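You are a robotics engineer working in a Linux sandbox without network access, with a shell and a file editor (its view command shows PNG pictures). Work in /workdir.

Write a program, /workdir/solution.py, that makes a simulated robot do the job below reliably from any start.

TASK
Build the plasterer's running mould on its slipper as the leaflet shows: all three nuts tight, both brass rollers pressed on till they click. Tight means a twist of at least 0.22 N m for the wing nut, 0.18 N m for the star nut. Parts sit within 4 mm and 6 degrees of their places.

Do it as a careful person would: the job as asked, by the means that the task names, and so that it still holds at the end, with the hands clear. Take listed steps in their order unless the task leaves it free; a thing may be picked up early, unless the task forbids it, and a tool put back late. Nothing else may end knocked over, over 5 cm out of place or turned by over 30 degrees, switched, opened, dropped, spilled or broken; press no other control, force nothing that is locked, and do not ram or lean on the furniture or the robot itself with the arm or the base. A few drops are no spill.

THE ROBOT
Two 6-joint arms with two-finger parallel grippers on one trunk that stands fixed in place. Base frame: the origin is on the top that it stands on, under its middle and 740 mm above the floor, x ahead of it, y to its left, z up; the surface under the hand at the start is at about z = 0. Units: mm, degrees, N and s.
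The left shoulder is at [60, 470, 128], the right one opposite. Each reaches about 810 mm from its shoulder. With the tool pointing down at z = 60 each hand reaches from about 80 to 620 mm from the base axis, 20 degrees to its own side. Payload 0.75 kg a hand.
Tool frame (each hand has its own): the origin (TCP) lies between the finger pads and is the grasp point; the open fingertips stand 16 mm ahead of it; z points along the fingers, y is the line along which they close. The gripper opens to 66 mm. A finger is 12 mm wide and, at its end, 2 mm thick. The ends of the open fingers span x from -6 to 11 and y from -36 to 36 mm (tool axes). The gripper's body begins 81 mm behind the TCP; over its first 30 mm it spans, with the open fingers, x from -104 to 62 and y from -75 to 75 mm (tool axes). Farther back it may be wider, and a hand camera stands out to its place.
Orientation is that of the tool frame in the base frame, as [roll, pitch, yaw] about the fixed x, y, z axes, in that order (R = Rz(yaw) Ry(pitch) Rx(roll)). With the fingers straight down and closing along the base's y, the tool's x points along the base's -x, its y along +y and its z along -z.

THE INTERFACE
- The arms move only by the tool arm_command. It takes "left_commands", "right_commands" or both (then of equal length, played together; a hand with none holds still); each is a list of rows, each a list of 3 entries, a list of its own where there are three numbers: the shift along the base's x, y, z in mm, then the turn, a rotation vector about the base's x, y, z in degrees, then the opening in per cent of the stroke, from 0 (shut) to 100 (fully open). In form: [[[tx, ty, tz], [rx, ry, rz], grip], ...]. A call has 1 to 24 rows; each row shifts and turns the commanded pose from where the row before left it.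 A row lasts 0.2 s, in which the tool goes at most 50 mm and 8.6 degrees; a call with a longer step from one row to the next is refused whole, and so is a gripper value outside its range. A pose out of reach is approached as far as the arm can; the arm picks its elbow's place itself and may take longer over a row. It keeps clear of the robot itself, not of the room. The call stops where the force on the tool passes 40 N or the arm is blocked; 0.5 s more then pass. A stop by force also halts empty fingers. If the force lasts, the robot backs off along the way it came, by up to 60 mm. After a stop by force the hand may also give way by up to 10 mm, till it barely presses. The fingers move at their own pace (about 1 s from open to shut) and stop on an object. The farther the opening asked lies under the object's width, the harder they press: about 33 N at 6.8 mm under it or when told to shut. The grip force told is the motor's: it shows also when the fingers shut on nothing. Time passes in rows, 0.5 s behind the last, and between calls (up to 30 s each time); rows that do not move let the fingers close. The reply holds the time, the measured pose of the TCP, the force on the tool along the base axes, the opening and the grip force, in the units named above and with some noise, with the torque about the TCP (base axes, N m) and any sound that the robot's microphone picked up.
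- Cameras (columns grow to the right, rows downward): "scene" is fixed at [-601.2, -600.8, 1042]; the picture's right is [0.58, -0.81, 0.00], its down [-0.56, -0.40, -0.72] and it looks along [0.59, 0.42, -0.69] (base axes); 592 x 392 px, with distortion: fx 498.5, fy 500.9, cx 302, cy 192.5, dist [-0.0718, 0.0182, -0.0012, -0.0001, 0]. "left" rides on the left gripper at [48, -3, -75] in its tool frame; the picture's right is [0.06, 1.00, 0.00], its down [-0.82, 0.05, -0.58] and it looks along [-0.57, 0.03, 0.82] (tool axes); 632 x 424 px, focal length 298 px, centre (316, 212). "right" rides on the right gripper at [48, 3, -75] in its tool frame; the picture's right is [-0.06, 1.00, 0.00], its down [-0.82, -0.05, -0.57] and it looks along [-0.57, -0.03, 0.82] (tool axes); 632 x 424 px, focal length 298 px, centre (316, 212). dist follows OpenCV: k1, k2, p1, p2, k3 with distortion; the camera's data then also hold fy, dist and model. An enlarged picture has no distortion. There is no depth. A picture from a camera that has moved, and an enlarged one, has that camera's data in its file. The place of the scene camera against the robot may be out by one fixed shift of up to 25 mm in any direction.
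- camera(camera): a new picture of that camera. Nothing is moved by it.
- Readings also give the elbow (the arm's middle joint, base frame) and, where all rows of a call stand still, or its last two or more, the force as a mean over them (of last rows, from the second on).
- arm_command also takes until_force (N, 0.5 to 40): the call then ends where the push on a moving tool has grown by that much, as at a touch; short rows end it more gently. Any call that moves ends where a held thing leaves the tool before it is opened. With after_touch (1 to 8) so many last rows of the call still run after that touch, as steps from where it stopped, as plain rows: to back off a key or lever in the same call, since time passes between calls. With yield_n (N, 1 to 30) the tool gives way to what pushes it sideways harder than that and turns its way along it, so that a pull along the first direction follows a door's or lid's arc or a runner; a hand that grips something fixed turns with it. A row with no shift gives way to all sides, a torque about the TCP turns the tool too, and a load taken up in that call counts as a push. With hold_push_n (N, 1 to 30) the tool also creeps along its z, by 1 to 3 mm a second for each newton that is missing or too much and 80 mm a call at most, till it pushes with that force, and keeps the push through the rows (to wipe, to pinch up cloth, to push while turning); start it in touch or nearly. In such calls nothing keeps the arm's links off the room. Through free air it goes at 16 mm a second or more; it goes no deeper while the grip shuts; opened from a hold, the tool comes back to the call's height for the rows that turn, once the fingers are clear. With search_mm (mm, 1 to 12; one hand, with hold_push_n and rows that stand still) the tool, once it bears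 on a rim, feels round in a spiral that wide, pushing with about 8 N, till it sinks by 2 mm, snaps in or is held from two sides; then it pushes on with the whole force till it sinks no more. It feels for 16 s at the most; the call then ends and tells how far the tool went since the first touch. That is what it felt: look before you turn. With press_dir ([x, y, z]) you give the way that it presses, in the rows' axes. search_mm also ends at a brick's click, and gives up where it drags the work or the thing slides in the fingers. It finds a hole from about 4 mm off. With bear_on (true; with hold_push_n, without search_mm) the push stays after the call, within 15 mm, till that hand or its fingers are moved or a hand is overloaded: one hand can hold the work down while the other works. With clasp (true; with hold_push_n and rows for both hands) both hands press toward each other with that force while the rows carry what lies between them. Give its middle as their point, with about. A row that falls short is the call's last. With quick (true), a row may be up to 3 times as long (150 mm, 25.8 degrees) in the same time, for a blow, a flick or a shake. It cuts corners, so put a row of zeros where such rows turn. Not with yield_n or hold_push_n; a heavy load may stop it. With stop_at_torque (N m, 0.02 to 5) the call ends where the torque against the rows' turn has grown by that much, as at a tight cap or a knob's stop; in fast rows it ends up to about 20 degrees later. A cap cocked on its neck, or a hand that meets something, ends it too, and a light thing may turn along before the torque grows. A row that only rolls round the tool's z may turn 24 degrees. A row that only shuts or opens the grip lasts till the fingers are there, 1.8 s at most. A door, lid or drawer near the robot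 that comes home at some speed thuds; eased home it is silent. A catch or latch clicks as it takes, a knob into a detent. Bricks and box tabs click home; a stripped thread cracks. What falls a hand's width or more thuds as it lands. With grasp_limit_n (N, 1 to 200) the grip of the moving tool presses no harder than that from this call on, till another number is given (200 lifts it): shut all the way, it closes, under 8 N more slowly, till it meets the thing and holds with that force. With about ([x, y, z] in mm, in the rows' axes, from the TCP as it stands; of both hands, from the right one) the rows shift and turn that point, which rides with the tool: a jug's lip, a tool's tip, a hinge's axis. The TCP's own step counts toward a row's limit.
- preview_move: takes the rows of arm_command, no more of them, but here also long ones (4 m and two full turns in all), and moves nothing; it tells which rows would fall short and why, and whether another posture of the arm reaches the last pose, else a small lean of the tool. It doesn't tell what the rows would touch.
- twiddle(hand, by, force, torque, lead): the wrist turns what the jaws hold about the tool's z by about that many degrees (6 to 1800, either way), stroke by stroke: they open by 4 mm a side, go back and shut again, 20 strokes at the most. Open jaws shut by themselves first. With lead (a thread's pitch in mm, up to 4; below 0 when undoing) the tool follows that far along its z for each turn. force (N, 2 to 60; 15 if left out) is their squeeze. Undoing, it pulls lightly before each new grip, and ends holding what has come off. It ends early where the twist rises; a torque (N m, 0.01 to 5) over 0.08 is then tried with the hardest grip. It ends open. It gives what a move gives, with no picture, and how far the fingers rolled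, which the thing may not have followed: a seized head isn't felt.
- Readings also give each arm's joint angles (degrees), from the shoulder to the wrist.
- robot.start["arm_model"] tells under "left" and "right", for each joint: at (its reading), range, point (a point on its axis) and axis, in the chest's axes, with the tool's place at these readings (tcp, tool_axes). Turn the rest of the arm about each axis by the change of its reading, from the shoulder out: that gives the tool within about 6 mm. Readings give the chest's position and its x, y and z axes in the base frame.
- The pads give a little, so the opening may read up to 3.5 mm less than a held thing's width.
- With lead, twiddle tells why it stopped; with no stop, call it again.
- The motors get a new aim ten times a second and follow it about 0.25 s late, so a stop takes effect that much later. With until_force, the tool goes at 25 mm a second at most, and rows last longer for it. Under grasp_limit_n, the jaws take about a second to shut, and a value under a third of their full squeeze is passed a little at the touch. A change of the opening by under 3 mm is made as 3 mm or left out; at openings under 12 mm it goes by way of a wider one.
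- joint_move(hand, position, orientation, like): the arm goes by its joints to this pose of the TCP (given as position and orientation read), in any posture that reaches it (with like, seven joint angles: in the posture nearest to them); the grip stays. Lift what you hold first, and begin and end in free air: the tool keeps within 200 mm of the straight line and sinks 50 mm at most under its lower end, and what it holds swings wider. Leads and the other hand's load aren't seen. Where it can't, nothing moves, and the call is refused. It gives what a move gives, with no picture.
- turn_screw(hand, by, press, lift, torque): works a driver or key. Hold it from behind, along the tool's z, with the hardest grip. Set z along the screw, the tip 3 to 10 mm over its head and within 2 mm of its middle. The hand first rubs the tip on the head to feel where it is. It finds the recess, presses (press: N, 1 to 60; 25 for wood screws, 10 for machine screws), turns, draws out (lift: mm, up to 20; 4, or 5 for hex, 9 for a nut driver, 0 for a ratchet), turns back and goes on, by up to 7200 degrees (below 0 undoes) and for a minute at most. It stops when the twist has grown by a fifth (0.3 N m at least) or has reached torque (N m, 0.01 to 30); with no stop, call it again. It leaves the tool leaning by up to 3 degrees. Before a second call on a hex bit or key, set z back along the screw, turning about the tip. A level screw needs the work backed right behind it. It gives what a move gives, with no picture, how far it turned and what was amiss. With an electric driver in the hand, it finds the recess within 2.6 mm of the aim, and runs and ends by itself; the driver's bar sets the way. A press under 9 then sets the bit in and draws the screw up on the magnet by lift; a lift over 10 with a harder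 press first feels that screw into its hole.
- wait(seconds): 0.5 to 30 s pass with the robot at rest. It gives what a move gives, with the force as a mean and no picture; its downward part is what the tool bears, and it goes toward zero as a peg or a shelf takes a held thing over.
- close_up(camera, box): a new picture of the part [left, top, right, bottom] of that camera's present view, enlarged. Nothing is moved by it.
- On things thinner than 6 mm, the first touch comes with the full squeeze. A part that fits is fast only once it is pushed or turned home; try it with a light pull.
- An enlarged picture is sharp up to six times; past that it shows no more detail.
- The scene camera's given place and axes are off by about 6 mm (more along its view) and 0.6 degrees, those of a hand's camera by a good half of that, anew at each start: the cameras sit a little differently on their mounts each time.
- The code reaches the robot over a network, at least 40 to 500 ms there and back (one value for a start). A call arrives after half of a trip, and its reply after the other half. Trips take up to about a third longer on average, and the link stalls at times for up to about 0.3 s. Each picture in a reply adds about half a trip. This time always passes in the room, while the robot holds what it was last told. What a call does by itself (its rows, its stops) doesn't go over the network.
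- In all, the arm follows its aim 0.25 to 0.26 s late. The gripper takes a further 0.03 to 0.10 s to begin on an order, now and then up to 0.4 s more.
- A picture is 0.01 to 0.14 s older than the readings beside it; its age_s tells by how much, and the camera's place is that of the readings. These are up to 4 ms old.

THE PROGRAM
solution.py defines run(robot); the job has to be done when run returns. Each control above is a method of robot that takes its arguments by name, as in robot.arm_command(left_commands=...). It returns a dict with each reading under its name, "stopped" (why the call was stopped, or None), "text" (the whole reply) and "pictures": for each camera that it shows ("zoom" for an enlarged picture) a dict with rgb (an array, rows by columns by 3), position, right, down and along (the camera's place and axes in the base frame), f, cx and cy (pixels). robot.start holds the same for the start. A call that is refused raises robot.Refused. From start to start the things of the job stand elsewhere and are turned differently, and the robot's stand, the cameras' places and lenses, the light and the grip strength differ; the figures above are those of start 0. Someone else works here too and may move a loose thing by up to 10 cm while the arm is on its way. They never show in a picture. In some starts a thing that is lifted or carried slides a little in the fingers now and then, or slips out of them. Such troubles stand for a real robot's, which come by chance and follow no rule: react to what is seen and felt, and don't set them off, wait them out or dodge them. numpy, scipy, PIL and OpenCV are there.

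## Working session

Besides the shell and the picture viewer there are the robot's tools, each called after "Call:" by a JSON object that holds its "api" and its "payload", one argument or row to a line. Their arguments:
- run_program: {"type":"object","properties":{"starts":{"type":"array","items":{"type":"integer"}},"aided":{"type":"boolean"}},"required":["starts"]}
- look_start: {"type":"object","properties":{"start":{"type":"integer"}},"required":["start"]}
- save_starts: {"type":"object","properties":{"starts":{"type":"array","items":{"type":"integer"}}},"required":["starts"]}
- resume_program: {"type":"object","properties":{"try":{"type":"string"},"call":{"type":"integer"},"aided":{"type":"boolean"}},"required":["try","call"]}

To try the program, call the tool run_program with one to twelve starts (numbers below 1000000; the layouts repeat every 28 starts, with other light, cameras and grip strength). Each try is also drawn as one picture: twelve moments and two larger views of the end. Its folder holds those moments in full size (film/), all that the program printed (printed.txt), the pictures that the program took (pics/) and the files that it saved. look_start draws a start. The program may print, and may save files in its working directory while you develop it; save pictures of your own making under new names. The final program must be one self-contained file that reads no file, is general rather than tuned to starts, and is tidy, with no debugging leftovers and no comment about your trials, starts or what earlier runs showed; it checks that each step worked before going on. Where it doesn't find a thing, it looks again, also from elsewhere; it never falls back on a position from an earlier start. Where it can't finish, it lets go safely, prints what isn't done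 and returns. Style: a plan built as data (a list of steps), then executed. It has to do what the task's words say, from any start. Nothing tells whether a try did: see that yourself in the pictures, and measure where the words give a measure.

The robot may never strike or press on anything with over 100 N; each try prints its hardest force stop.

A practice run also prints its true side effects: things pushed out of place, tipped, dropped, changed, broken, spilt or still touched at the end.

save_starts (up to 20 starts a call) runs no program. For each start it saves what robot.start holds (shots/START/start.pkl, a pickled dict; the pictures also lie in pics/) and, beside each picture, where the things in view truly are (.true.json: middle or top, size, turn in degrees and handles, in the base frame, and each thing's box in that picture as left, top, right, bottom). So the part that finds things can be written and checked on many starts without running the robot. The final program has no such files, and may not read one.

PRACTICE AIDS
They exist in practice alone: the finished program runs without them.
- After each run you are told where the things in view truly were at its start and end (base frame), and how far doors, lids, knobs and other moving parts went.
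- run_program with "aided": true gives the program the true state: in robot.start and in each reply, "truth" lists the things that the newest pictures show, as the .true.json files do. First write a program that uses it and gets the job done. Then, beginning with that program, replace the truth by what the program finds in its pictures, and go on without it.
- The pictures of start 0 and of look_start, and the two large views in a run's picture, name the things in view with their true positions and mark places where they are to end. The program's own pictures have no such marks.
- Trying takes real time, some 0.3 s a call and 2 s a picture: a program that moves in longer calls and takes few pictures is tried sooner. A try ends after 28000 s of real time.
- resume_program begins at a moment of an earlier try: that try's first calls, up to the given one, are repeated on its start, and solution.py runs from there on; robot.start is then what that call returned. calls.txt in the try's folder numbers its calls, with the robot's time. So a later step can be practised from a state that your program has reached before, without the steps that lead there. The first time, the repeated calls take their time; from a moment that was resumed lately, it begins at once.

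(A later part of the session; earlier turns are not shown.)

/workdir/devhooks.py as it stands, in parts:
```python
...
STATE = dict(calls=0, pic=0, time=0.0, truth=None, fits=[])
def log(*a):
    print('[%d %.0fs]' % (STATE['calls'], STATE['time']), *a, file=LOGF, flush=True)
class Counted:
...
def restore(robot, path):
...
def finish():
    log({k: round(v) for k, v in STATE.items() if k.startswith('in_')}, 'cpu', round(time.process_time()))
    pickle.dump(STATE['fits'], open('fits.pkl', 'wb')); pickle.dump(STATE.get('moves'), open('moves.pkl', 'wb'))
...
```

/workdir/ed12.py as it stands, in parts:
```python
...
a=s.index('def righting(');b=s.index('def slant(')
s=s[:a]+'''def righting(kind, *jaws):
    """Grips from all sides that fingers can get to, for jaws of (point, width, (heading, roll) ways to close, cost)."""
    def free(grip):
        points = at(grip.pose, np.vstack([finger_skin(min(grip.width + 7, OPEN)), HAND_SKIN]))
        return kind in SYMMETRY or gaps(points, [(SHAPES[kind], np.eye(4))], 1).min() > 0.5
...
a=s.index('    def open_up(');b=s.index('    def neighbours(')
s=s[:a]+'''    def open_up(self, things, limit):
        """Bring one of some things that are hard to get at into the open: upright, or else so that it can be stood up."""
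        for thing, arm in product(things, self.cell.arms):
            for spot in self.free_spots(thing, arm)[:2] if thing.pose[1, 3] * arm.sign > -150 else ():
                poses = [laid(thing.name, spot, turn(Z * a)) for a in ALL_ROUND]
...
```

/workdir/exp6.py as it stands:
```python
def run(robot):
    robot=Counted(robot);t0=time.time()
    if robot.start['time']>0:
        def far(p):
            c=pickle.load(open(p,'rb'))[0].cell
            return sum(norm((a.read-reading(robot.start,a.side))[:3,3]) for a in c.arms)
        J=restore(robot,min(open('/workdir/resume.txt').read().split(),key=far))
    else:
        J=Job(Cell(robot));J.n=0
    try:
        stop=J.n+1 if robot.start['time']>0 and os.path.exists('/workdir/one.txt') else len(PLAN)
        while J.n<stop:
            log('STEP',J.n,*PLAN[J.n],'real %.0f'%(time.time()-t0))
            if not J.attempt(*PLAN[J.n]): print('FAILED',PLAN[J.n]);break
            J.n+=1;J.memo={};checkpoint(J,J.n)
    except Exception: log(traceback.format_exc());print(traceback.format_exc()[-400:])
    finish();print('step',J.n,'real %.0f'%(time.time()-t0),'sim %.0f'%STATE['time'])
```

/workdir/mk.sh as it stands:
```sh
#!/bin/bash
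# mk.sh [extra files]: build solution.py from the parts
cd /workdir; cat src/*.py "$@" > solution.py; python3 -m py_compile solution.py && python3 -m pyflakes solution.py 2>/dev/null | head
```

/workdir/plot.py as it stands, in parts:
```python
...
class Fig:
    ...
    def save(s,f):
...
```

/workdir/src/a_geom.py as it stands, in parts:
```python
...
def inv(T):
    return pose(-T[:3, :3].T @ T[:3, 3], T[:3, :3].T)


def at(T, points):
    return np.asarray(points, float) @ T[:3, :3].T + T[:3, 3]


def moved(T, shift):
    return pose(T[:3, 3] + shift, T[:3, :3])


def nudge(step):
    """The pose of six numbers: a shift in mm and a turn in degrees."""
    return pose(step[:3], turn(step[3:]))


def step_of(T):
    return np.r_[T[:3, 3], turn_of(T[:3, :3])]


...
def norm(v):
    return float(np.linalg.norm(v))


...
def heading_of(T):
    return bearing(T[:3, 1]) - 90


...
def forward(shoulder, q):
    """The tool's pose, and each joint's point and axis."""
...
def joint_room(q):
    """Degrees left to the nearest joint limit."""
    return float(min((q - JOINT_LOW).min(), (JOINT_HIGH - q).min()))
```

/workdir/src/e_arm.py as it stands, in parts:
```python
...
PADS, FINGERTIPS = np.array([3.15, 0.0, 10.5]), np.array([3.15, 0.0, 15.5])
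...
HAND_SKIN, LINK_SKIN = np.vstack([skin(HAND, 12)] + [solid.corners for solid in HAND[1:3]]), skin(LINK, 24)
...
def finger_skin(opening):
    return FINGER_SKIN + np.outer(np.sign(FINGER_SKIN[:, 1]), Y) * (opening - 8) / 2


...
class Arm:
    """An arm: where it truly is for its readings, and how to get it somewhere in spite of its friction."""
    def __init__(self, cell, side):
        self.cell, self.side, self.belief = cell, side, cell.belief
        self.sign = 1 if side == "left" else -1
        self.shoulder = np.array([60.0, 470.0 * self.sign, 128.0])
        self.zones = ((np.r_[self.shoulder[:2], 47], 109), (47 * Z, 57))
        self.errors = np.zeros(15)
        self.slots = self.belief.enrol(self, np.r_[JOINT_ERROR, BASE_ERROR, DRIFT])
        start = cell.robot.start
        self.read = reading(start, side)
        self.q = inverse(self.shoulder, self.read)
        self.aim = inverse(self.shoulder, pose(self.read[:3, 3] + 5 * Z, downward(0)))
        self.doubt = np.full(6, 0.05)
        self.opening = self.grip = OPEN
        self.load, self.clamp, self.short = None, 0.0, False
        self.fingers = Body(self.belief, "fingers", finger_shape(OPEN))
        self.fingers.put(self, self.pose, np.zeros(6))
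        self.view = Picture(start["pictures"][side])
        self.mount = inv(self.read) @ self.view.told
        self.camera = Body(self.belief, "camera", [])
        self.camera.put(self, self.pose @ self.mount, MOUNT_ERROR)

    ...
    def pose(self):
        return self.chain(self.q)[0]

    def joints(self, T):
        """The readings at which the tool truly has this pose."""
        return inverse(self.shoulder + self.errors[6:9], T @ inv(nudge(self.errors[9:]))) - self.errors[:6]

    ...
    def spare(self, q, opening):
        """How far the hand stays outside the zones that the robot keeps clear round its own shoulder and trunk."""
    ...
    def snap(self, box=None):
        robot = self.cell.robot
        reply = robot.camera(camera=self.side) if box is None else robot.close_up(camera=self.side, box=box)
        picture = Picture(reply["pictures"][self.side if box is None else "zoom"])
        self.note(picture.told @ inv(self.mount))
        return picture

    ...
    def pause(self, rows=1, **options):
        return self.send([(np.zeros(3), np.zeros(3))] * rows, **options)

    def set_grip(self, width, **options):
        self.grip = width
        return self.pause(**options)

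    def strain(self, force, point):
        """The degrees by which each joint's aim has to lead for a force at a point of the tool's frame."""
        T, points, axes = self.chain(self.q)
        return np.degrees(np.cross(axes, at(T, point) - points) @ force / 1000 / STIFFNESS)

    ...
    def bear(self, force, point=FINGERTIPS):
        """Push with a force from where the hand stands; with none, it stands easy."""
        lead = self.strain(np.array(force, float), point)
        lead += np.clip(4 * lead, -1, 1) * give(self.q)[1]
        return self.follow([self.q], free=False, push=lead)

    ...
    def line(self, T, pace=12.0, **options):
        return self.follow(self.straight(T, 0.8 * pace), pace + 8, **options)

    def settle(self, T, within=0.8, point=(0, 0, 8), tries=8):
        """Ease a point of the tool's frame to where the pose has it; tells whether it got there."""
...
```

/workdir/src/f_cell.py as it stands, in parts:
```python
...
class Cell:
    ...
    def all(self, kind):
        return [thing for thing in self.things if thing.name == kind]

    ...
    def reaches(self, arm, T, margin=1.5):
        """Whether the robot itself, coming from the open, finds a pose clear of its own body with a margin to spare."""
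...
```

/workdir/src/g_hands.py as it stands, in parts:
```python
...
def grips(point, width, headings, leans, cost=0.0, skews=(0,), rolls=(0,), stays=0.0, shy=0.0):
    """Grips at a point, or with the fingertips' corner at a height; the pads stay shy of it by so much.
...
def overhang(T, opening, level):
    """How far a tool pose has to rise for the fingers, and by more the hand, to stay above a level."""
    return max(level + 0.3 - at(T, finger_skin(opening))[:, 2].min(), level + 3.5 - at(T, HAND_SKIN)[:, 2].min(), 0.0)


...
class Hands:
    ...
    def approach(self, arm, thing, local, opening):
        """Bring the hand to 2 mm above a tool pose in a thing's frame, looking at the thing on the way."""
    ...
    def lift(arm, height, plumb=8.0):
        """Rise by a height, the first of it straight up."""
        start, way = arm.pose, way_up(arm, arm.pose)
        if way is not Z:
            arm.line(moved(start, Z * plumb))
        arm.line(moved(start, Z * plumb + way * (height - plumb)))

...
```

View /workdir/m.png

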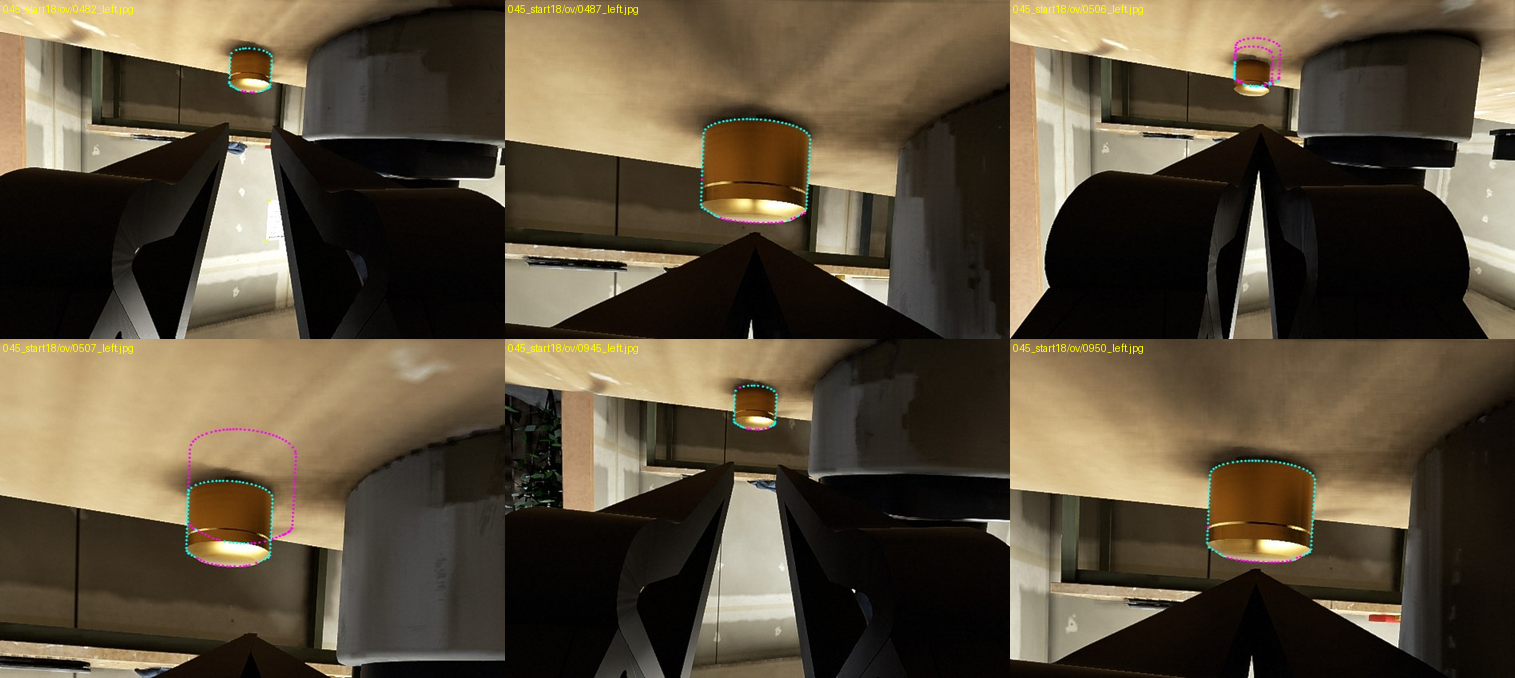

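```bash
cd /workdir; sed -i 's/(47 \* Z, 57))/(47 * Z, 62))/' src/e_arm.py; cat > exp10.py <<'E'
def run(robot):
    robot=Counted(robot);t0=time.time()
    J=restore(robot,'/workdir/runs/038_start18/ck_0145.pkl');c=J.cell;a=c.left
    for b in c.arms: b.zones=((np.r_[b.shoulder[:2],47],109),(47*Z,62))
    r=min(c.all('roller'),key=lambda t:t.pose[0,3]);log('roller',step_of(r.pose))
    def tell(tag,reply):
        p=a.snap();tr=[t['centre'] for t in STATE['truth'] if 'roller' in t['name'] and t['centre'][0]<60]
        Image.fromarray(p.rgb).save('p%04d.png'%STATE['calls'])
        f=at(a.pose,finger_skin(0));print(STATE['calls'],tag,'tip',f[f[:,2].argmin()].round(1),'F',reply['left_force'],'true',tr,a.short)
    T=nudge(np.array([-27.91,78.6,29.61,145.57,25.67,-84.04]))
    local=inv(r.pose)@moved(T,Z*5)
    J.approach(a,r,local,0);print('roller',r.pose[:3,3])
    tell('hover',a.pause(2))
    T=moved(r.pose@local,-Z*2)
    a.settle(moved(T,Z*3),0.7)
    tell('above',a.pause(2))
    a.line(moved(T,-Z*1.5),free=False);tell('touch',a.pause(2))
    a.bear(-Z*6);tell('bear',a.pause(2))
    S=a.pose
    for k in range(1,9):
        lead=a.strain(-Z*6.0,FINGERTIPS)
        a.line(moved(S,np.array([.9,.43,0])*4*k),5,free=False,push=lead);tell('drag %d'%k,a.pause(2))
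    J.lift(a,30);tell('up',a.pause(2))
    finish()
E
./mk.sh devhooks.py exp10.py
```

```text
(no output)
```

Call:
{"api": "resume_program", "payload": {
  "try": "038_start18",
  "call": 145,
  "aided": true
}}

```text
start 18: the program ran to its end; ended at 298 s after 53 calls; force stops 0; side effects: none; picture: runs/046_start18/film.png
truly, at the start (base frame, mm): mould slipper middle [204.0, -21.0, 27.0], turned -119.0 degrees; mould stock middle [215.0, 195.0, 83.0], turned -90.0 degrees; zinc template middle [161.0, 314.0, 89.0], turned -90.0 degrees; mould brace middle [158.0, -298.0, 48.0], turned -94.0 degrees; thick washer middle [27.0, -273.0, 11.0], turned -99.0 degrees; mould brace middle [331.0, -287.0, 48.0], turned -108.0 degrees; thick washer middle [11.0, -323.0, 15.0], turned -85.0 degrees; wing nut middle [78.0, -275.0, 20.0], turned -85.0 degrees; guide roller middle [-36.0, 74.0, 9.0], turned -73.0 degrees; wing nut middle [58.0, -337.0, 20.0], turned -108.0 degrees; guide roller middle [111.0, 233.0, 9.0], turned -60.0 degrees; star nut middle [29.0, 249.0, 15.0], turned -58.0 degrees; masking tape roll middle [510.0, 450.0, 18.0], turned -90.0 degrees; leaflet middle [468.0, 62.0, 133.0], turned -94.0 degrees
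truly, at the end (base frame, mm): mould slipper middle [205.0, -6.0, 27.0], turned -90.0 degrees; mould stock middle [204.0, -6.0, 83.0], turned -90.0 degrees; zinc template middle [161.0, 314.0, 89.0], turned -90.0 degrees; mould brace middle [158.0, -298.0, 48.0], turned -94.0 degrees; thick washer middle [27.0, -273.0, 11.0], turned -99.0 degrees; mould brace middle [179.0, 67.0, 70.0], turned 92.0 degrees; thick washer middle [11.0, -323.0, 15.0], turned -85.0 degrees; wing nut middle [78.0, -275.0, 20.0], turned -85.0 degrees; guide roller middle [-38.0, 73.0, 9.0], turned -73.0 degrees; wing nut middle [58.0, -337.0, 20.0], turned -108.0 degrees; guide roller middle [111.0, 233.0, 9.0], turned -60.0 degrees; star nut middle [29.0, 249.0, 15.0], turned -58.0 degrees; leaflet middle [468.0, 62.0, 133.0], turned -94.0 degrees
roller [-34.92  76.08   0.01]
158 hover tip [-33.6  77.7  21.8] F [0.0, 2.2, 0.6] true [[-36.0, 74.0, 9.0]] False
164 above tip [-37.   76.3  21.4] F [0.2, -0.7, 0.2] true [[-36.0, 74.0, 9.0]] False
167 touch tip [-37.   73.7  18.7] F [0.6, 2.3, 3.6] true [[-36.0, 74.0, 9.0]] False
170 bear tip [-35.6  75.2  18.1] F [-1.2, -0.9, 18.3] true [[-36.0, 74.0, 9.0]] False
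173 drag 1 tip [-29.3  81.   18.5] F [0.8, -0.5, 8.6] true [[-36.0, 74.0, 9.0]] False
176 drag 2 tip [-23.3  87.    7.5] F [1.2, 0.2, 2.6] true [[-38.0, 73.0, 9.0]] False
179 drag 3 tip [-21.3  88.5   8.3] F [0.1, -0.9, -1.2] true [[-38.0, 73.0, 9.0]] False
182 drag 4 tip [-17.5  91.1   7.2] F [0.1, -2.3, -2.0] true [[-38.0, 73.0, 9.0]] False
185 drag 5 tip [-14.4  92.4   8. ] F [0.3, -1.0, -2.6] true [[-38.0, 73.0, 9.0]] False
188 drag 6 tip [-10.5  93.9   7.8] F [0.8, -2.5, -1.8] true [[-38.0, 73.0, 9.0]] False
191 drag 7 tip [-7.2 96.7  7.3] F [0.9, -2.4, -2.4] true [[-38.0, 73.0, 9.0]] False
194 drag 8 tip [-2.4 96.5  7.8] F [1.3, -1.5, -2.2] true [[-38.0, 73.0, 9.0]] False
198 up tip [ 30.3 105.1  39.1] F [-0.1, 0.2, -3.1] true [[-38.0, 73.0, 9.0]] False
```

```bash
cd /workdir; cp old/src_043/g_hands.py old/src_043/j_job.py src/; sed -i 's/(47 \* Z, 62))/(47 * Z, 57))/' src/e_arm.py; cat > exp10.py <<'E'
def run(robot):
    robot=Counted(robot);t0=time.time()
    J=restore(robot,'/workdir/runs/038_start18/ck_0145.pkl');c=J.cell;a=c.left
    for b in c.arms: b.zones=((np.r_[b.shoulder[:2],47],109),(47*Z,57))
    r=min(c.all('roller'),key=lambda t:t.pose[0,3]);log('roller',step_of(r.pose))
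    a.set_grip(27.5);res=[]
    def sphere(T,op):
        U=forward(a.shoulder,a.joints(T))[0];return np.linalg.norm(at(U,np.vstack([finger_skin(op),HAND_SKIN]))-42*Z,axis=1).min()-57
    for shy in (0,4,8,11):
      for h in (7,10,13):
        for roll in (0,15,30,-15):
          out=[]
          for lean in np.arange(-68,-48,1.5):
            for hd in range(180,250,2):
                g=grips(h,23,[hd-heading_of(r.pose)],[lean],shy=shy,rolls=(roll,),stays=1)[0];T=r.pose@g.pose
                if joint_room(a.joints(T))<0.4 or overhang(T,27.5,0)>.5: continue
                out.append((sphere(T,27.5),lean,hd,len(out),g,T))
          if not out: continue
          s,lean,hd,_,g,T=max(out);m=-9
          for k in (-4,-2,0,2,4,6,9):
              if not c.reaches(a,T,k): break
              m=k
          print(shy,h,roll,'lean',lean,'hd',hd,'sphere %.1f'%s,'spare %.1f'%a.spare(a.joints(T),27.5),'margin',m,'tilt %.0f'%np.degrees(T[2,1]))
    finish()
E
./mk.sh devhooks.py exp10.py
```

```text
(no output)
```

Call:
{"api": "resume_program", "payload": {
  "try": "038_start18",
  "call": 145
}}

```text
start 18: the program ran to its end; ended at 261 s after 62 calls; force stops 0; side effects: none; picture: runs/047_start18/film.png
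truly, at the start (base frame, mm): mould slipper middle [204.0, -21.0, 27.0], turned -119.0 degrees; mould stock middle [215.0, 195.0, 83.0], turned -90.0 degrees; zinc template middle [161.0, 314.0, 89.0], turned -90.0 degrees; mould brace middle [158.0, -298.0, 48.0], turned -94.0 degrees; thick washer middle [27.0, -273.0, 11.0], turned -99.0 degrees; mould brace middle [331.0, -287.0, 48.0], turned -108.0 degrees; thick washer middle [11.0, -323.0, 15.0], turned -85.0 degrees; wing nut middle [78.0, -275.0, 20.0], turned -85.0 degrees; guide roller middle [-36.0, 74.0, 9.0], turned -73.0 degrees; wing nut middle [58.0, -337.0, 20.0], turned -108.0 degrees; guide roller middle [111.0, 233.0, 9.0], turned -60.0 degrees; star nut middle [29.0, 249.0, 15.0], turned -58.0 degrees; masking tape roll middle [510.0, 450.0, 18.0], turned -90.0 degrees; leaflet middle [468.0, 62.0, 133.0], turned -94.0 degrees
truly, at the end (base frame, mm): mould slipper middle [205.0, -6.0, 27.0], turned -90.0 degrees; mould stock middle [204.0, -6.0, 83.0], turned -90.0 degrees; mould brace middle [158.0, -298.0, 48.0], turned -94.0 degrees; thick washer middle [27.0, -273.0, 11.0], turned -99.0 degrees; mould brace middle [179.0, 67.0, 70.0], turned 92.0 degrees; thick washer middle [11.0, -323.0, 15.0], turned -85.0 degrees; wing nut middle [78.0, -275.0, 20.0], turned -85.0 degrees; guide roller middle [-36.0, 74.0, 9.0], turned -73.0 degrees; wing nut middle [58.0, -337.0, 20.0], turned -108.0 degrees; guide roller middle [111.0, 233.0, 9.0], turned -60.0 degrees; star nut middle [29.0, 249.0, 15.0], turned -58.0 degrees; leaflet middle [468.0, 62.0, 133.0], turned -94.0 degrees
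spare -8.9 margin -9 tilt -15
0 13 -15 lean -62.0 hd 194 sphere -7.9 spare -7.9 margin -9 tilt 7
4 7 0 lean -62.0 hd 212 sphere -6.7 spare -7.0 margin -9 tilt -0
4 7 15 lean -60.5 hd 228 sphere -6.4 spare -6.6 margin -9 tilt -7
4 7 30 lean -56.0 hd 244 sphere -6.0 spare -6.4 margin -9 tilt -16
4 7 -15 lean -60.5 hd 194 sphere -7.3 spare -7.5 margin -9 tilt 7
4 10 0 lean -63.5 hd 214 sphere -6.4 spare -6.8 margin -9 tilt -0
4 10 15 lean -62.0 hd 230 sphere -5.5 spare -6.2 margin -9 tilt -7
4 10 30 lean -57.5 hd 246 sphere -5.2 spare -5.4 margin -9 tilt -15
4 10 -15 lean -62.0 hd 196 sphere -7.3 spare -7.5 margin -9 tilt 7
4 13 0 lean -65.0 hd 216 sphere -6.4 spare -6.7 margin -9 tilt -0
4 13 15 lean -63.5 hd 232 sphere -5.5 spare -5.9 margin -9 tilt -7
4 13 30 lean -59.0 hd 248 sphere -4.5 spare -5.1 margin -9 tilt -15
4 13 -15 lean -63.5 hd 198 sphere -7.3 spare -7.4 margin -9 tilt 7
8 7 0 lean -62.0 hd 214 sphere -4.0 spare -5.0 margin -9 tilt -0
8 7 15 lean -60.5 hd 230 sphere -2.3 spare -3.4 margin -9 tilt -7
8 7 30 lean -56.0 hd 246 sphere -1.3 spare -1.9 margin -9 tilt -16
8 7 -15 lean -60.5 hd 198 sphere -5.7 spare -6.5 margin -9 tilt 7
8 10 0 lean -63.5 hd 216 sphere -3.9 spare -4.7 margin -9 tilt -0
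8 10 15 lean -62.0 hd 232 sphere -2.2 spare -3.0 margin -9 tilt -7
8 10 30 lean -57.5 hd 248 sphere -0.4 spare -1.6 margin -4 tilt -15
8 10 -15 lean -62.0 hd 200 sphere -5.7 spare -6.3 margin -9 tilt 7
8 13 0 lean -65.0 hd 218 sphere -3.9 spare -4.4 margin -9 tilt -0
8 13 15 lean -63.5 hd 234 sphere -2.0 spare -2.7 margin -9 tilt -7
8 13 30 lean -57.5 hd 248 sphere -0.8 spare -1.5 margin -4 tilt -15
8 13 -15 lean -63.5 hd 202 sphere -5.7 spare -5.9 margin -9 tilt 7
11 7 0 lean -60.5 hd 216 sphere -1.5 spare -2.8 margin -9 tilt -0
11 7 15 lean -60.5 hd 232 sphere 0.7 spare -0.8 margin -4 tilt -7
11 7 30 lean -56.0 hd 248 sphere 2.6 spare 1.1 margin -2 tilt -16
11 7 -15 lean -60.5 hd 200 sphere -4.2 spare -5.4 margin -9 tilt 7
11 10 0 lean -63.5 hd 218 sphere -1.7 spare -2.6 margin -9 tilt -0
11 10 15 lean -62.0 hd 234 sphere 0.8 spare -0.4 margin -4 tilt -7
11 10 30 lean -56.0 hd 248 sphere 2.3 spare 1.3 margin -2 tilt -16
11 10 -15 lean -62.0 hd 202 sphere -4.2 spare -4.9 margin -9 tilt 7
11 13 0 lean -65.0 hd 220 sphere -1.5 spare -2.0 margin -4 tilt -0
11 13 15 lean -62.0 hd 234 sphere 0.4 spare -0.3 margin -2 tilt -7
11 13 30 lean -56.0 hd 248 sphere 2.0 spare 1.4 margin -2 tilt -16
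11 13 -15 lean -63.5 hd 204 sphere -4.0 spare -4.3 margin -9 tilt 7
```

```bash
cd /workdir; ./mk.sh; (python3 dry.py 0 2 4 > d1.txt 2>&1 &) ; python3 dry.py 1 3 5 > d2.txt 2>&1; sleep 15; cat d1.txt d2.txt | cut -c1-420
```

```text
0 49s np 418 [r brac>198,71,22 3.1] stoc 2.5 brac 2.5 brac 2.6 wash 5.1 [r wash>250,-4,146 8.4] wash 2.8 wing 3.1 w192 [r wing>250,-4,146 3.2] wing 2.6 w192 temp 2.7 star 6.2 w336 roll 3.0 press 1.3 [l roll>250,-4,146 4.0] roll 2.6 press 1.3
2 33s np 85 [r brac>197,68,22 2.9] stoc 2.5 brac 2.4 brac 2.6 wash 5.4 [r wash>250,-7,146 6.3] wash 2.8 wing 2.9 w192 [r wing>250,-7,146 3.2] wing 2.6 w192 temp 2.7 star 4.3 w336 roll 3.2 press 1.3 [l roll>250,-7,146 4.2] roll 2.6 press 1.3
4 62s np 392 [r brac>198,72,22 2.9] stoc 2.5 brac 2.4 brac 2.6 wash 3.6 [DRAG 28,-341>31,-335>44,-313 11 3.6] [r wash>250,-3,146 3.9] wash 2.8 wing 3.0 w192 [r wing>250,-3,146 2.7] wing 2.6 w192 temp 2.7 star 6.0 w336 roll 2.7 press 1.3 [l roll>250,-3,146 3.3] roll 2.6 press 1.3
1 37s np 205 [l brac>198,72,22 5.4] stoc 2.5 brac 2.4 brac 2.6 wash 3.8 [r wash>250,-3,146 3.9] wash 2.8 wing 3.2 w192 [r wing>250,-3,146 3.0] wing 2.6 w192 temp 2.7 star 4.5 w336 roll 3.6 press 1.3 [l roll>250,-3,146 6.5] roll 2.7 press 1.3
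3 58s np 239 [r brac>198,72,22 2.9] stoc 2.5 brac 2.5 brac 2.6 wash 3.7 [DRAG 29,-340>29,-316>34,-307 12 4.2] [r wash>250,-3,146 4.3] wash 2.8 wing 3.1 w192 [r wing>250,-3,146 4.3] wing 2.6 w192 temp 2.7 star 3.3 w336 roll 2.7 press 1.3 [l roll>250,-3,146 4.3] roll 2.7 press 1.3
5 36s np 231 [r brac>198,72,22 2.9] stoc 2.5 brac 2.5 brac 2.6 wash 3.7 [r wash>250,-3,146 6.6] wash 2.8 wing 3.0 w192 [r wing>250,-3,146 4.2] wing 2.6 w192 temp 2.7 star 4.6 w336 roll 2.8 press 1.3 [l roll>250,-3,146 3.2] roll 2.7 press 1.3
```

```bash
cd /workdir; cp -r src old/src_048; ./mk.sh devhooks.py exp6.py; ls one.txt 2>/dev/null
```

```text
(no output)
```

Call:
{"api": "run_program", "payload": {
  "starts": [26,27,214,224,225,226,227,228,229,230,231,232]
}}

```text
start 26: the program ran to its end; ended at 1900 s after 4954 calls; force stops 0; side effects: none; picture: runs/048_start26/film.png
truly, at the start (base frame, mm): mould slipper middle [193.0, -4.0, 27.0], turned -63.0 degrees; mould stock middle [215.0, 195.0, 83.0], turned -90.0 degrees; zinc template middle [161.0, 314.0, 89.0], turned -90.0 degrees; mould brace middle [164.0, -329.0, 48.0], turned -52.0 degrees; thick washer middle [18.0, -276.0, 16.0], turned -81.0 degrees; mould brace middle [293.0, -323.0, 48.0], turned -55.0 degrees; thick washer middle [12.0, -340.0, 21.0], turned -90.0 degrees; wing nut middle [70.0, -270.0, 20.0], turned -69.0 degrees; guide roller middle [154.0, 246.0, 9.0], turned -81.0 degrees; wing nut middle [59.0, -338.0, 20.0], turned -105.0 degrees; star nut middle [70.0, 274.0, 15.0], turned -116.0 degrees; leaflet middle [465.0, -3.0, 133.0], turned -94.0 degrees
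truly, at the end (base frame, mm): mould slipper middle [202.0, -4.0, 27.0], turned -89.0 degrees; mould stock middle [201.0, -4.0, 83.0], turned -89.0 degrees; zinc template middle [161.0, 314.0, 89.0], turned -90.0 degrees; mould brace middle [245.0, -70.0, 70.0], turned -90.0 degrees; thick washer middle [244.0, -111.0, 37.0], turned -135.0 degrees; mould brace middle [242.0, 62.0, 70.0], turned 91.0 degrees; thick washer middle [12.0, -340.0, 21.0], turned -90.0 degrees; wing nut middle [220.0, -321.0, 12.0], turned 11.0 degrees; guide roller middle [154.0, 246.0, 9.0], turned -81.0 degrees; wing nut middle [283.0, -261.0, 12.0], turned -100.0 degrees; star nut middle [70.0, 274.0, 15.0], turned -116.0 degrees; masking tape roll middle [510.0, 450.0, 18.0], turned -90.0 degrees
fit washer (left): the left hand can't get at the washer
fit washer (left): the left hand can't get at the washer
fit washer (left): the left hand can't get at the washer
fit washer (left): the left hand can't get at the washer
fit washer (left): the left hand can't get at the washer
fit washer (left): the left hand can't get at the washer
fit washer (left): the left hand can't get at the washer
fit washer (left): the left hand can't get at the washer
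fit washer (left): the left hand can't get at the washer
fit washer (left): the left hand can't get at the washer
FAILED ('fit', 'washer', 'left')
step 7 real 4276 sim 1900

start 27: the program ran to its end; ended at 1328 s after 1078 calls; force stops 0; side effects: none; picture: runs/048_start27/film.png
truly, at the start (base frame, mm): mould slipper middle [203.0, 6.0, 27.0], turned -106.0 degrees; mould stock middle [215.0, 195.0, 83.0], turned -90.0 degrees; zinc template middle [161.0, 314.0, 89.0], turned -90.0 degrees; mould brace middle [133.0, -267.0, 48.0], turned -73.0 degrees; thick washer middle [12.0, -260.0, 21.0], turned -90.0 degrees; mould brace middle [217.0, -278.0, 48.0], turned -105.0 degrees; thick washer middle [12.0, -340.0, 21.0], turned -90.0 degrees; wing nut middle [58.0, -251.0, 20.0], turned -64.0 degrees; guide roller middle [37.0, 152.0, 9.0], turned -64.0 degrees; wing nut middle [75.0, -321.0, 20.0], turned -100.0 degrees; guide roller middle [-16.0, 130.0, 9.0], turned -59.0 degrees; star nut middle [86.0, 274.0, 15.0], turned -99.0 degrees; masking tape roll middle [510.0, 450.0, 18.0], turned -90.0 degrees
truly, at the end (base frame, mm): mould slipper middle [203.0, -2.0, 27.0], turned -88.0 degrees; mould stock middle [203.0, -2.0, 83.0], turned -88.0 degrees; zinc template middle [188.0, -4.0, 98.0], turned -88.0 degrees; mould brace middle [248.0, -65.0, 69.0], turned -87.0 degrees; thick washer middle [250.0, -106.0, 36.0], turned -121.0 degrees; mould brace middle [242.0, 66.0, 69.0], turned 93.0 degrees; thick washer middle [240.0, 106.0, 36.0], turned 173.0 degrees; wing nut middle [249.0, -107.0, 50.0], turned -40.0 degrees; guide roller middle [148.0, 111.0, 31.0], turned -51.0 degrees; wing nut middle [240.0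, 107.0, 50.0], turned 169.0 degrees; guide roller middle [158.0, -119.0, 31.0], turned -59.0 degrees; star nut middle [215.0, -1.0, 164.0], turned -91.0 degrees; masking tape roll middle [510.0, 450.0, 18.0], turned -90.0 degrees
fit washer (right): the washer slipped out of the fingers
step 20 real 2679 sim 1328

start 214: the program ran to its end; ended at 1642 s after 1250 calls; force stops 0; side effects: none; picture: runs/048_start214/film.png
truly, at the start (base frame, mm): mould slipper middle [204.0, -21.0, 27.0], turned -119.0 degrees; mould stock middle [215.0, 195.0, 83.0], turned -90.0 degrees; zinc template middle [161.0, 314.0, 89.0], turned -90.0 degrees; mould brace middle [158.0, -298.0, 48.0], turned -94.0 degrees; thick washer middle [27.0, -273.0, 11.0], turned -99.0 degrees; mould brace middle [331.0, -287.0, 48.0], turned -108.0 degrees; thick washer middle [11.0, -323.0, 15.0], turned -85.0 degrees; wing nut middle [78.0, -275.0, 20.0], turned -85.0 degrees; guide roller middle [-36.0, 74.0, 9.0], turned -73.0 degrees; wing nut middle [58.0, -337.0, 20.0], turned -108.0 degrees; guide roller middle [111.0, 233.0, 9.0], turned -60.0 degrees; star nut middle [29.0, 249.0, 15.0], turned -58.0 degrees; masking tape roll middle [510.0, 450.0, 18.0], turned -90.0 degrees
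truly, at the end (base frame, mm): mould slipper middle [188.0, -4.0, 27.0], turned -89.0 degrees; mould stock middle [188.0, -4.0, 83.0], turned -89.0 degrees; zinc template middle [172.0, -6.0, 98.0], turned -89.0 degrees; mould brace middle [232.0, -69.0, 69.0], turned -89.0 degrees; thick washer middle [233.0, -111.0, 36.0], turned -88.0 degrees; mould brace middle [229.0, 63.0, 69.0], turned 91.0 degrees; thick washer middle [228.0, 104.0, 36.0], turned -140.0 degrees; wing nut middle [233.0, -110.0, 50.0], turned -51.0 degrees; guide roller middle [-36.0, 74.0, 9.0], turned -73.0 degrees; wing nut middle [228.0, 103.0, 50.0], turned 88.0 degrees; guide roller middle [135.0, 109.0, 31.0], turned -69.0 degrees; star nut middle [200.0, -4.0, 164.0], turned -88.0 degrees; masking tape roll middle [510.0, 450.0, 18.0], turned -90.0 degrees; leaflet middle [468.0, 62.0, 133.0], turned -94.0 degrees
fit washer (right): the fingers don't get round the washer
fit star nut (left): the star nut isn't where it was
fit roller (right): the right hand can't get at the roller
fit roller (right): the right hand can't get at the roller
fit roller (right): the right hand can't get at the roller
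fit roller (right): the right hand can't get at the roller
fit roller (right): the right hand can't get at the roller
fit roller (right): the right hand can't get at the roller
fit roller (right): the right hand can't get at the roller
fit roller (right): the right hand can't get at the roller
fit roller (right): the right hand can't get at the roller
fit roller (right): the right hand can't get at the roller
FAILED ('fit', 'roller', 'right')
step 17 real 3234 sim 1642

start 224: the program ran to its end; ended at 1642 s after 1327 calls; force stops 0; side effects: none; picture: runs/048_start224/film.png
truly, at the start (base frame, mm): mould slipper middle [146.0, 2.0, 27.0], turned -84.0 degrees; mould stock middle [215.0, 195.0, 83.0], turned -90.0 degrees; zinc template middle [161.0, 314.0, 89.0], turned -90.0 degrees; mould brace middle [152.0, -267.0, 48.0], turned -66.0 degrees; thick washer middle [15.0, -275.0, 16.0], turned -93.0 degrees; mould brace middle [380.0, -300.0, 48.0], turned -133.0 degrees; thick washer middle [12.0, -340.0, 21.0], turned -90.0 degrees; wing nut middle [68.0, -249.0, 20.0], turned -59.0 degrees; guide roller middle [69.0, 199.0, 9.0], turned -110.0 degrees; wing nut middle [77.0, -338.0, 20.0], turned -109.0 degrees; guide roller middle [32.0, 148.0, 9.0], turned -111.0 degrees; star nut middle [31.0, 327.0, 15.0], turned -90.0 degrees; masking tape roll middle [510.0, 450.0, 18.0], turned -90.0 degrees
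truly, at the end (base frame, mm): mould slipper middle [191.0, -2.0, 27.0], turned -89.0 degrees; mould stock middle [190.0, -2.0, 83.0], turned -89.0 degrees; zinc template middle [175.0, -4.0, 98.0], turned -89.0 degrees; mould brace middle [234.0, -68.0, 69.0], turned -89.0 degrees; thick washer middle [235.0, -108.0, 36.0], turned 136.0 degrees; mould brace middle [231.0, 65.0, 69.0], turned 92.0 degrees; thick washer middle [230.0, 106.0, 36.0], turned 157.0 degrees; wing nut middle [235.0, -108.0, 50.0], turned -153.0 degrees; guide roller middle [138.0, 111.0, 31.0], turned -112.0 degrees; wing nut middle [230.0, 105.0, 50.0], turned 149.0 degrees; guide roller middle [143.0, -118.0, 31.0], turned -122.0 degrees; star nut middle [202.0, -2.0, 164.0], turned -104.0 degrees; masking tape roll middle [510.0, 450.0, 18.0], turned -90.0 degrees; leaflet middle [418.0, 27.0, 133.0], turned -98.0 degrees
step 20 real 3299 sim 1642

start 225: the program ran to its end; ended at 1597 s after 1068 calls; force stops 0; side effects: none; picture: runs/048_start225/film.png
truly, at the start (base frame, mm): mould slipper middle [178.0, -1.0, 27.0], turned -110.0 degrees; mould stock middle [215.0, 195.0, 83.0], turned -90.0 degrees; zinc template middle [161.0, 314.0, 89.0], turned -90.0 degrees; mould brace middle [200.0, -228.0, 48.0], turned -96.0 degrees; thick washer middle [12.0, -260.0, 21.0], turned -90.0 degrees; mould brace middle [267.0, -263.0, 48.0], turned -102.0 degrees; thick washer middle [32.0, -313.0, 11.0], turned -97.0 degrees; guide roller middle [43.0, 166.0, 9.0], turned -100.0 degrees; wing nut middle [80.0, -323.0, 20.0], turned -96.0 degrees; guide roller middle [-36.0, 197.0, 9.0], turned -73.0 degrees; star nut middle [67.0, 316.0, 15.0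], turned -118.0 degrees; masking tape roll middle [510.0, 450.0, 18.0], turned -90.0 degrees; leaflet middle [458.0, -152.0, 133.0], turned -78.0 degrees
truly, at the end (base frame, mm): mould slipper middle [200.0, 0.0, 27.0], turned -88.0 degrees; mould stock middle [200.0, 0.0, 83.0], turned -88.0 degrees; zinc template middle [185.0, -3.0, 98.0], turned -88.0 degrees; mould brace middle [245.0, -64.0, 69.0], turned -88.0 degrees; mould brace middle [240.0, 68.0, 69.0], turned 92.0 degrees; thick washer middle [246.0, -105.0, 36.0], turned 138.0 degrees; wing nut middle [238.0, 109.0, 50.0], turned -118.0 degrees; guide roller middle [145.0, 113.0, 31.0], turned -93.0 degrees; wing nut middle [247.0, -104.0, 50.0], turned 170.0 degrees; guide roller middle [155.0, -117.0, 31.0], turned -71.0 degrees; star nut middle [212.0, 1.0, 164.0], turned -124.0 degrees; masking tape roll middle [510.0, 450.0, 18.0], turned -90.0 degrees; leaflet middle [458.0, -152.0, 133.0], turned -78.0 degrees
step 20 real 3159 sim 1597

start 226: the program ran to its end; ended at 1528 s after 1151 calls; force stops 0; side effects: none; picture: runs/048_start226/film.png
truly, at the start (base frame, mm): mould slipper middle [212.0, -24.0, 27.0], turned -74.0 degrees; mould stock middle [215.0, 195.0, 83.0], turned -90.0 degrees; zinc template middle [161.0, 314.0, 89.0], turned -90.0 degrees; mould brace middle [177.0, -349.0, 48.0], turned -92.0 degrees; thick washer middle [23.0, -282.0, 11.0], turned -101.0 degrees; mould brace middle [256.0, -340.0, 48.0], turned -117.0 degrees; thick washer middle [16.0, -320.0, 11.0], turned -88.0 degrees; wing nut middle [81.0, -267.0, 20.0], turned -61.0 degrees; guide roller middle [136.0, 157.0, 9.0], turned -88.0 degrees; wing nut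 middle [67.0, -329.0, 20.0], turned -98.0 degrees; guide roller middle [-2.0, 285.0, 9.0], turned -76.0 degrees; star nut middle [-5.0, 228.0, 15.0], turned -63.0 degrees; masking tape roll middle [510.0, 450.0, 18.0], turned -90.0 degrees
truly, at the end (base frame, mm): mould slipper middle [195.0, -8.0, 27.0], turned -88.0 degrees; mould stock middle [194.0, -8.0, 83.0], turned -89.0 degrees; zinc template middle [179.0, -9.0, 98.0], turned -89.0 degrees; mould brace middle [239.0, -73.0, 69.0], turned -88.0 degrees; thick washer middle [240.0, -113.0, 36.0], turned -87.0 degrees; mould brace middle [234.0, 59.0, 69.0], turned 92.0 degrees; wing nut middle [240.0, -113.0, 50.0], turned -109.0 degrees; wing nut middle [233.0, 100.0, 50.0], turned 73.0 degrees; guide roller middle [149.0, -125.0, 31.0], turned -87.0 degrees; star nut middle [206.0, -8.0, 164.0], turned -92.0 degrees; masking tape roll middle [510.0, 450.0, 18.0], turned -90.0 degrees; leaflet middle [485.0, -46.0, 133.0], turned -86.0 degrees
fit star nut (left): the star nut isn't where it was
fit roller (right): the roller slipped out of the fingers
step 20 real 2960 sim 1528

start 227: the program ran to its end; ended at 1761 s after 1383 calls; force stops 0; side effects: none; picture: runs/048_start227/film.png
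truly, at the start (base frame, mm): mould slipper middle [159.0, 7.0, 27.0], turned -101.0 degrees; mould stock middle [215.0, 195.0, 83.0], turned -90.0 degrees; zinc template middle [161.0, 314.0, 89.0], turned -90.0 degrees; mould brace middle [172.0, -272.0, 48.0], turned -102.0 degrees; thick washer middle [26.0, -300.0, 11.0], turned -86.0 degrees; mould brace middle [289.0, -260.0, 48.0], turned -92.0 degrees; thick washer middle [28.0, -340.0, 16.0], turned -88.0 degrees; wing nut middle [68.0, -263.0, 20.0], turned -79.0 degrees; guide roller middle [173.0, 240.0, 9.0], turned -51.0 degrees; wing nut middle [65.0, -340.0, 20.0], turned -94.0 degrees; guide roller middle [120.0, 224.0, 9.0], turned -103.0 degrees; star nut middle [37.0, 264.0, 15.0], turned -55.0 degrees; masking tape roll middle [510.0, 450.0, 18.0], turned -90.0 degrees; leaflet middle [478.0, -107.0, 133.0], turned -98.0 degrees
truly, at the end (base frame, mm): mould slipper middle [204.0, -5.0, 27.0], turned -89.0 degrees; mould stock middle [204.0, -5.0, 83.0], turned -90.0 degrees; zinc template middle [188.0, -7.0, 98.0], turned -90.0 degrees; mould brace middle [246.0, -69.0, 69.0], turned -90.0 degrees; thick washer middle [247.0, -111.0, 36.0], turned 157.0 degrees; mould brace middle [245.0, 62.0, 69.0], turned 91.0 degrees; thick washer middle [244.0, 103.0, 36.0], turned -152.0 degrees; wing nut middle [247.0, -111.0, 50.0], turned -78.0 degrees; guide roller middle [155.0, -121.0, 31.0], turned 32.0 degrees; wing nut middle [244.0, 102.0, 50.0], turned 153.0 degrees; guide roller middle [152.0, 109.0, 31.0], turned -86.0 degrees; star nut middle [216.0, -5.0, 164.0], turned -16.0 degrees; masking tape roll middle [510.0, 450.0, 18.0], turned -90.0 degrees; leaflet middle [478.0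, -107.0, 133.0], turned -98.0 degrees
fit washer (left): the washer isn't where it should be
step 20 real 3207 sim 1761

start 228: the program ran to its end; ended at 1657 s after 1453 calls; force stops 1, the hardest at 40 N; side effects: none; picture: runs/048_start228/film.png
truly, at the start (base frame, mm): mould slipper middle [169.0, -57.0, 27.0], turned -104.0 degrees; mould stock middle [215.0, 195.0, 83.0], turned -90.0 degrees; zinc template middle [161.0, 314.0, 89.0], turned -90.0 degrees; mould brace middle [187.0, -315.0, 48.0], turned -87.0 degrees; thick washer middle [27.0, -289.0, 11.0], turned -93.0 degrees; mould brace middle [296.0, -346.0, 48.0], turned -89.0 degrees; thick washer middle [27.0, -341.0, 16.0], turned -82.0 degrees; wing nut middle [70.0, -267.0, 20.0], turned -77.0 degrees; guide roller middle [115.0, 202.0, 9.0], turned -93.0 degrees; wing nut middle [83.0, -328.0, 20.0], turned -101.0 degrees; guide roller middle [53.0, 220.0, 9.0], turned -83.0 degrees; star nut middle [167.0, 393.0, 15.0], turned -101.0 degrees; leaflet middle [486.0, -107.0, 133.0], turned -93.0 degrees
truly, at the end (base frame, mm): mould slipper middle [202.0, -8.0, 27.0], turned -90.0 degrees; mould stock middle [202.0, -8.0, 83.0], turned -91.0 degrees; zinc template middle [187.0, -10.0, 98.0], turned -91.0 degrees; mould brace middle [243.0, -75.0, 69.0], turned -90.0 degrees; thick washer middle [244.0, -115.0, 36.0], turned 160.0 degrees; mould brace middle [245.0, 57.0, 69.0], turned 90.0 degrees; thick washer middle [244.0, 99.0, 36.0], turned 137.0 degrees; wing nut middle [244.0, -115.0, 50.0], turned -166.0 degrees; guide roller middle [152.0, 107.0, 31.0], turned -99.0 degrees; wing nut middle [244.0, 98.0, 50.0], turned 85.0 degrees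; guide roller middle [152.0, -123.0, 31.0], turned -84.0 degrees; star nut middle [214.0, -9.0, 164.0], turned -152.0 degrees; masking tape roll middle [510.0, 450.0, 18.0], turned -90.0 degrees; leaflet middle [486.0, -107.0, 133.0], turned -93.0 degrees
fit washer (right): the right hand met something
step 20 real 3312 sim 1657

start 229: the program ran to its end; ended at 1460 s after 1116 calls; force stops 0; side effects: none; picture: runs/048_start229/film.png
truly, at the start (base frame, mm): mould slipper middle [216.0, -59.0, 27.0], turned -96.0 degrees; mould stock middle [215.0, 195.0, 83.0], turned -90.0 degrees; zinc template middle [161.0, 314.0, 89.0], turned -90.0 degrees; mould brace middle [133.0, -307.0, 48.0], turned -80.0 degrees; thick washer middle [12.0, -260.0, 21.0], turned -90.0 degrees; mould brace middle [201.0, -327.0, 48.0], turned -106.0 degrees; thick washer middle [15.0, -323.0, 16.0], turned -111.0 degrees; wing nut middle [80.0, -251.0, 20.0], turned -75.0 degrees; guide roller middle [101.0, 123.0, 9.0], turned -91.0 degrees; wing nut middle [61.0, -337.0, 20.0], turned -114.0 degrees; guide roller middle [99.0, 267.0, 9.0], turned -109.0 degrees; star nut middle [12.0, 298.0, 15.0], turned -115.0 degrees; masking tape roll middle [510.0, 450.0, 18.0], turned -90.0 degrees; leaflet middle [480.0, -161.0, 133.0], turned -95.0 degrees
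truly, at the end (base frame, mm): mould slipper middle [189.0, -2.0, 27.0], turned -93.0 degrees; mould stock middle [189.0, -2.0, 83.0], turned -93.0 degrees; zinc template middle [173.0, -2.0, 98.0], turned -93.0 degrees; mould brace middle [227.0, -70.0, 69.0], turned -93.0 degrees; thick washer middle [225.0, -110.0, 36.0], turned -104.0 degrees; mould brace middle [234.0, 62.0, 69.0], turned 88.0 degrees; thick washer middle [236.0, 103.0, 36.0], turned 173.0 degrees; wing nut middle [225.0, -111.0, 50.0], turned -177.0 degrees; guide roller middle [133.0, -114.0, 31.0], turned -91.0 degrees; wing nut middle [236.0, 102.0, 50.0], turned 166.0 degrees; guide roller middle [145.0, 115.0, 31.0], turned -134.0 degrees; star nut middle [200.0, -3.0, 164.0], turned -126.0 degrees; masking tape roll middle [510.0, 450.0, 18.0], turned -90.0 degrees; leaflet middle [480.0, -161.0, 133.0], turned -95.0 degrees
step 20 real 2990 sim 1460

start 230: the program ran to its end; ended at 2352 s after 2196 calls; force stops 0; side effects: none; picture: runs/048_start230/film.png
truly, at the start (base frame, mm): mould slipper middle [197.0, 2.0, 27.0], turned -79.0 degrees; mould stock middle [215.0, 195.0, 83.0], turned -90.0 degrees; zinc template middle [161.0, 314.0, 89.0], turned -90.0 degrees; mould brace middle [150.0, -311.0, 48.0], turned -72.0 degrees; thick washer middle [12.0, -260.0, 21.0], turned -90.0 degrees; mould brace middle [314.0, -196.0, 48.0], turned -91.0 degrees; thick washer middle [12.0, -340.0, 21.0], turned -90.0 degrees; wing nut middle [82.0, -248.0, 20.0], turned -68.0 degrees; guide roller middle [22.0, 157.0, 9.0], turned -105.0 degrees; wing nut middle [58.0, -325.0, 20.0], turned -118.0 degrees; guide roller middle [76.0, 144.0, 9.0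], turned -103.0 degrees; star nut middle [68.0, 345.0, 15.0], turned -108.0 degrees; masking tape roll middle [510.0, 450.0, 18.0], turned -90.0 degrees
truly, at the end (base frame, mm): mould slipper middle [192.0, -4.0, 27.0], turned -85.0 degrees; mould stock middle [192.0, -4.0, 83.0], turned -86.0 degrees; zinc template middle [176.0, -8.0, 98.0], turned -87.0 degrees; mould brace middle [239.0, -67.0, 69.0], turned -86.0 degrees; thick washer middle [242.0, -107.0, 36.0], turned -113.0 degrees; mould brace middle [229.0, 65.0, 69.0], turned 95.0 degrees; thick washer middle [225.0, 105.0, 36.0], turned -167.0 degrees; wing nut middle [225.0, 105.0, 50.0], turned -178.0 degrees; guide roller middle [151.0, -123.0, 31.0], turned -111.0 degrees; wing nut middle [242.0, -107.0, 50.0], turned -114.0 degrees; guide roller middle [133.0, 106.0, 31.0], turned -94.0 degrees; star nut middle [204.0, -4.0, 164.0], turned 171.0 degrees; masking tape roll middle [510.0, 450.0, 18.0], turned -90.0 degrees
fit washer (left): the washer slipped out of the fingers
fit washer (left): the washer lies badly in the fingers
step 20 real 4256 sim 2351

start 231: the program ran to its end; ended at 1867 s after 1395 calls; force stops 0; side effects: none; picture: runs/048_start231/film.png
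truly, at the start (base frame, mm): mould slipper middle [156.0, -38.0, 27.0], turned -85.0 degrees; mould stock middle [215.0, 195.0, 83.0], turned -90.0 degrees; zinc template middle [161.0, 314.0, 89.0], turned -90.0 degrees; mould brace middle [150.0, -349.0, 48.0], turned -53.0 degrees; thick washer middle [12.0, -279.0, 11.0], turned -90.0 degrees; mould brace middle [241.0, -349.0, 48.0], turned -101.0 degrees; thick washer middle [12.0, -340.0, 21.0], turned -90.0 degrees; wing nut middle [59.0, -261.0, 20.0], turned -63.0 degrees; guide roller middle [121.0, 198.0, 9.0], turned -72.0 degrees; wing nut middle [72.0, -341.0, 20.0], turned -101.0 degrees; guide roller middle [-13.0, 189.0, 9.0], turned -90.0 degrees; star nut middle [41.0, 281.0, 15.0], turned -72.0 degrees; masking tape roll middle [510.0, 450.0, 18.0], turned -90.0 degrees; leaflet middle [449.0, -73.0, 133.0], turned -105.0 degrees
truly, at the end (base frame, mm): mould slipper middle [203.0, -2.0, 27.0], turned -89.0 degrees; mould stock middle [203.0, -1.0, 83.0], turned -90.0 degrees; zinc template middle [189.0, -3.0, 98.0], turned -90.0 degrees; mould brace middle [245.0, 65.0, 69.0], turned 90.0 degrees; mould brace middle [246.0, -67.0, 69.0], turned -89.0 degrees; thick washer middle [246.0, -107.0, 36.0], turned 147.0 degrees; wing nut middle [246.0, -108.0, 50.0], turned -152.0 degrees; guide roller middle [152.0, 113.0, 31.0], turned -71.0 degrees; wing nut middle [244.0, 106.0, 50.0], turned 168.0 degrees; guide roller middle [154.0, -117.0, 31.0], turned -77.0 degrees; star nut middle [215.0, -1.0, 164.0], turned -101.0 degrees; masking tape roll middle [510.0, 450.0, 18.0], turned -90.0 degrees; leaflet middle [449.0, -73.0, 133.0], turned -105.0 degrees
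fit wing nut (right): the wing nut isn't where it was
step 20 real 3629 sim 1867

start 232: the program ran to its end; ended at 1366 s after 1134 calls; force stops 0; side effects: none; picture: runs/048_start232/film.png
truly, at the start (base frame, mm): mould slipper middle [198.0, -28.0, 27.0], turned -81.0 degrees; mould stock middle [215.0, 195.0, 83.0], turned -90.0 degrees; zinc template middle [161.0, 314.0, 89.0], turned -90.0 degrees; mould brace middle [144.0, -257.0, 48.0], turned -64.0 degrees; thick washer middle [12.0, -260.0, 21.0], turned -90.0 degrees; mould brace middle [309.0, -280.0, 48.0], turned -101.0 degrees; thick washer middle [29.0, -323.0, 11.0], turned -92.0 degrees; wing nut middle [59.0, -254.0, 20.0], turned -76.0 degrees; wing nut middle [75.0, -326.0, 20.0], turned -115.0 degrees; star nut middle [-37.0, 208.0, 15.0], turned -92.0 degrees; masking tape roll middle [510.0, 450.0, 18.0], turned -90.0 degrees; leaflet middle [451.0, 29.0, 133.0], turned -74.0 degrees
truly, at the end (base frame, mm): mould slipper middle [201.0, -2.0, 27.0], turned -88.0 degrees; mould stock middle [201.0, -2.0, 83.0], turned -89.0 degrees; zinc template middle [185.0, -3.0, 98.0], turned -89.0 degrees; mould brace middle [245.0, -67.0, 69.0], turned -88.0 degrees; thick washer middle [246.0, -107.0, 36.0], turned -93.0 degrees; mould brace middle [241.0, 65.0, 69.0], turned 92.0 degrees; thick washer middle [239.0, 105.0, 36.0], turned 163.0 degrees; wing nut middle [239.0, 106.0, 50.0], turned -39.0 degrees; guide roller middle [155.0, -118.0, 31.0], turned -59.0 degrees; wing nut middle [246.0, -107.0, 50.0], turned 109.0 degrees; star nut middle [213.0, -2.0, 164.0], turned -134.0 degrees; masking tape roll middle [510.0, 450.0, 18.0], turned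 -90.0 degrees; leaflet middle [451.0, 29.0, 133.0], turned -74.0 degrees
step 20 real 2808 sim 1366
```

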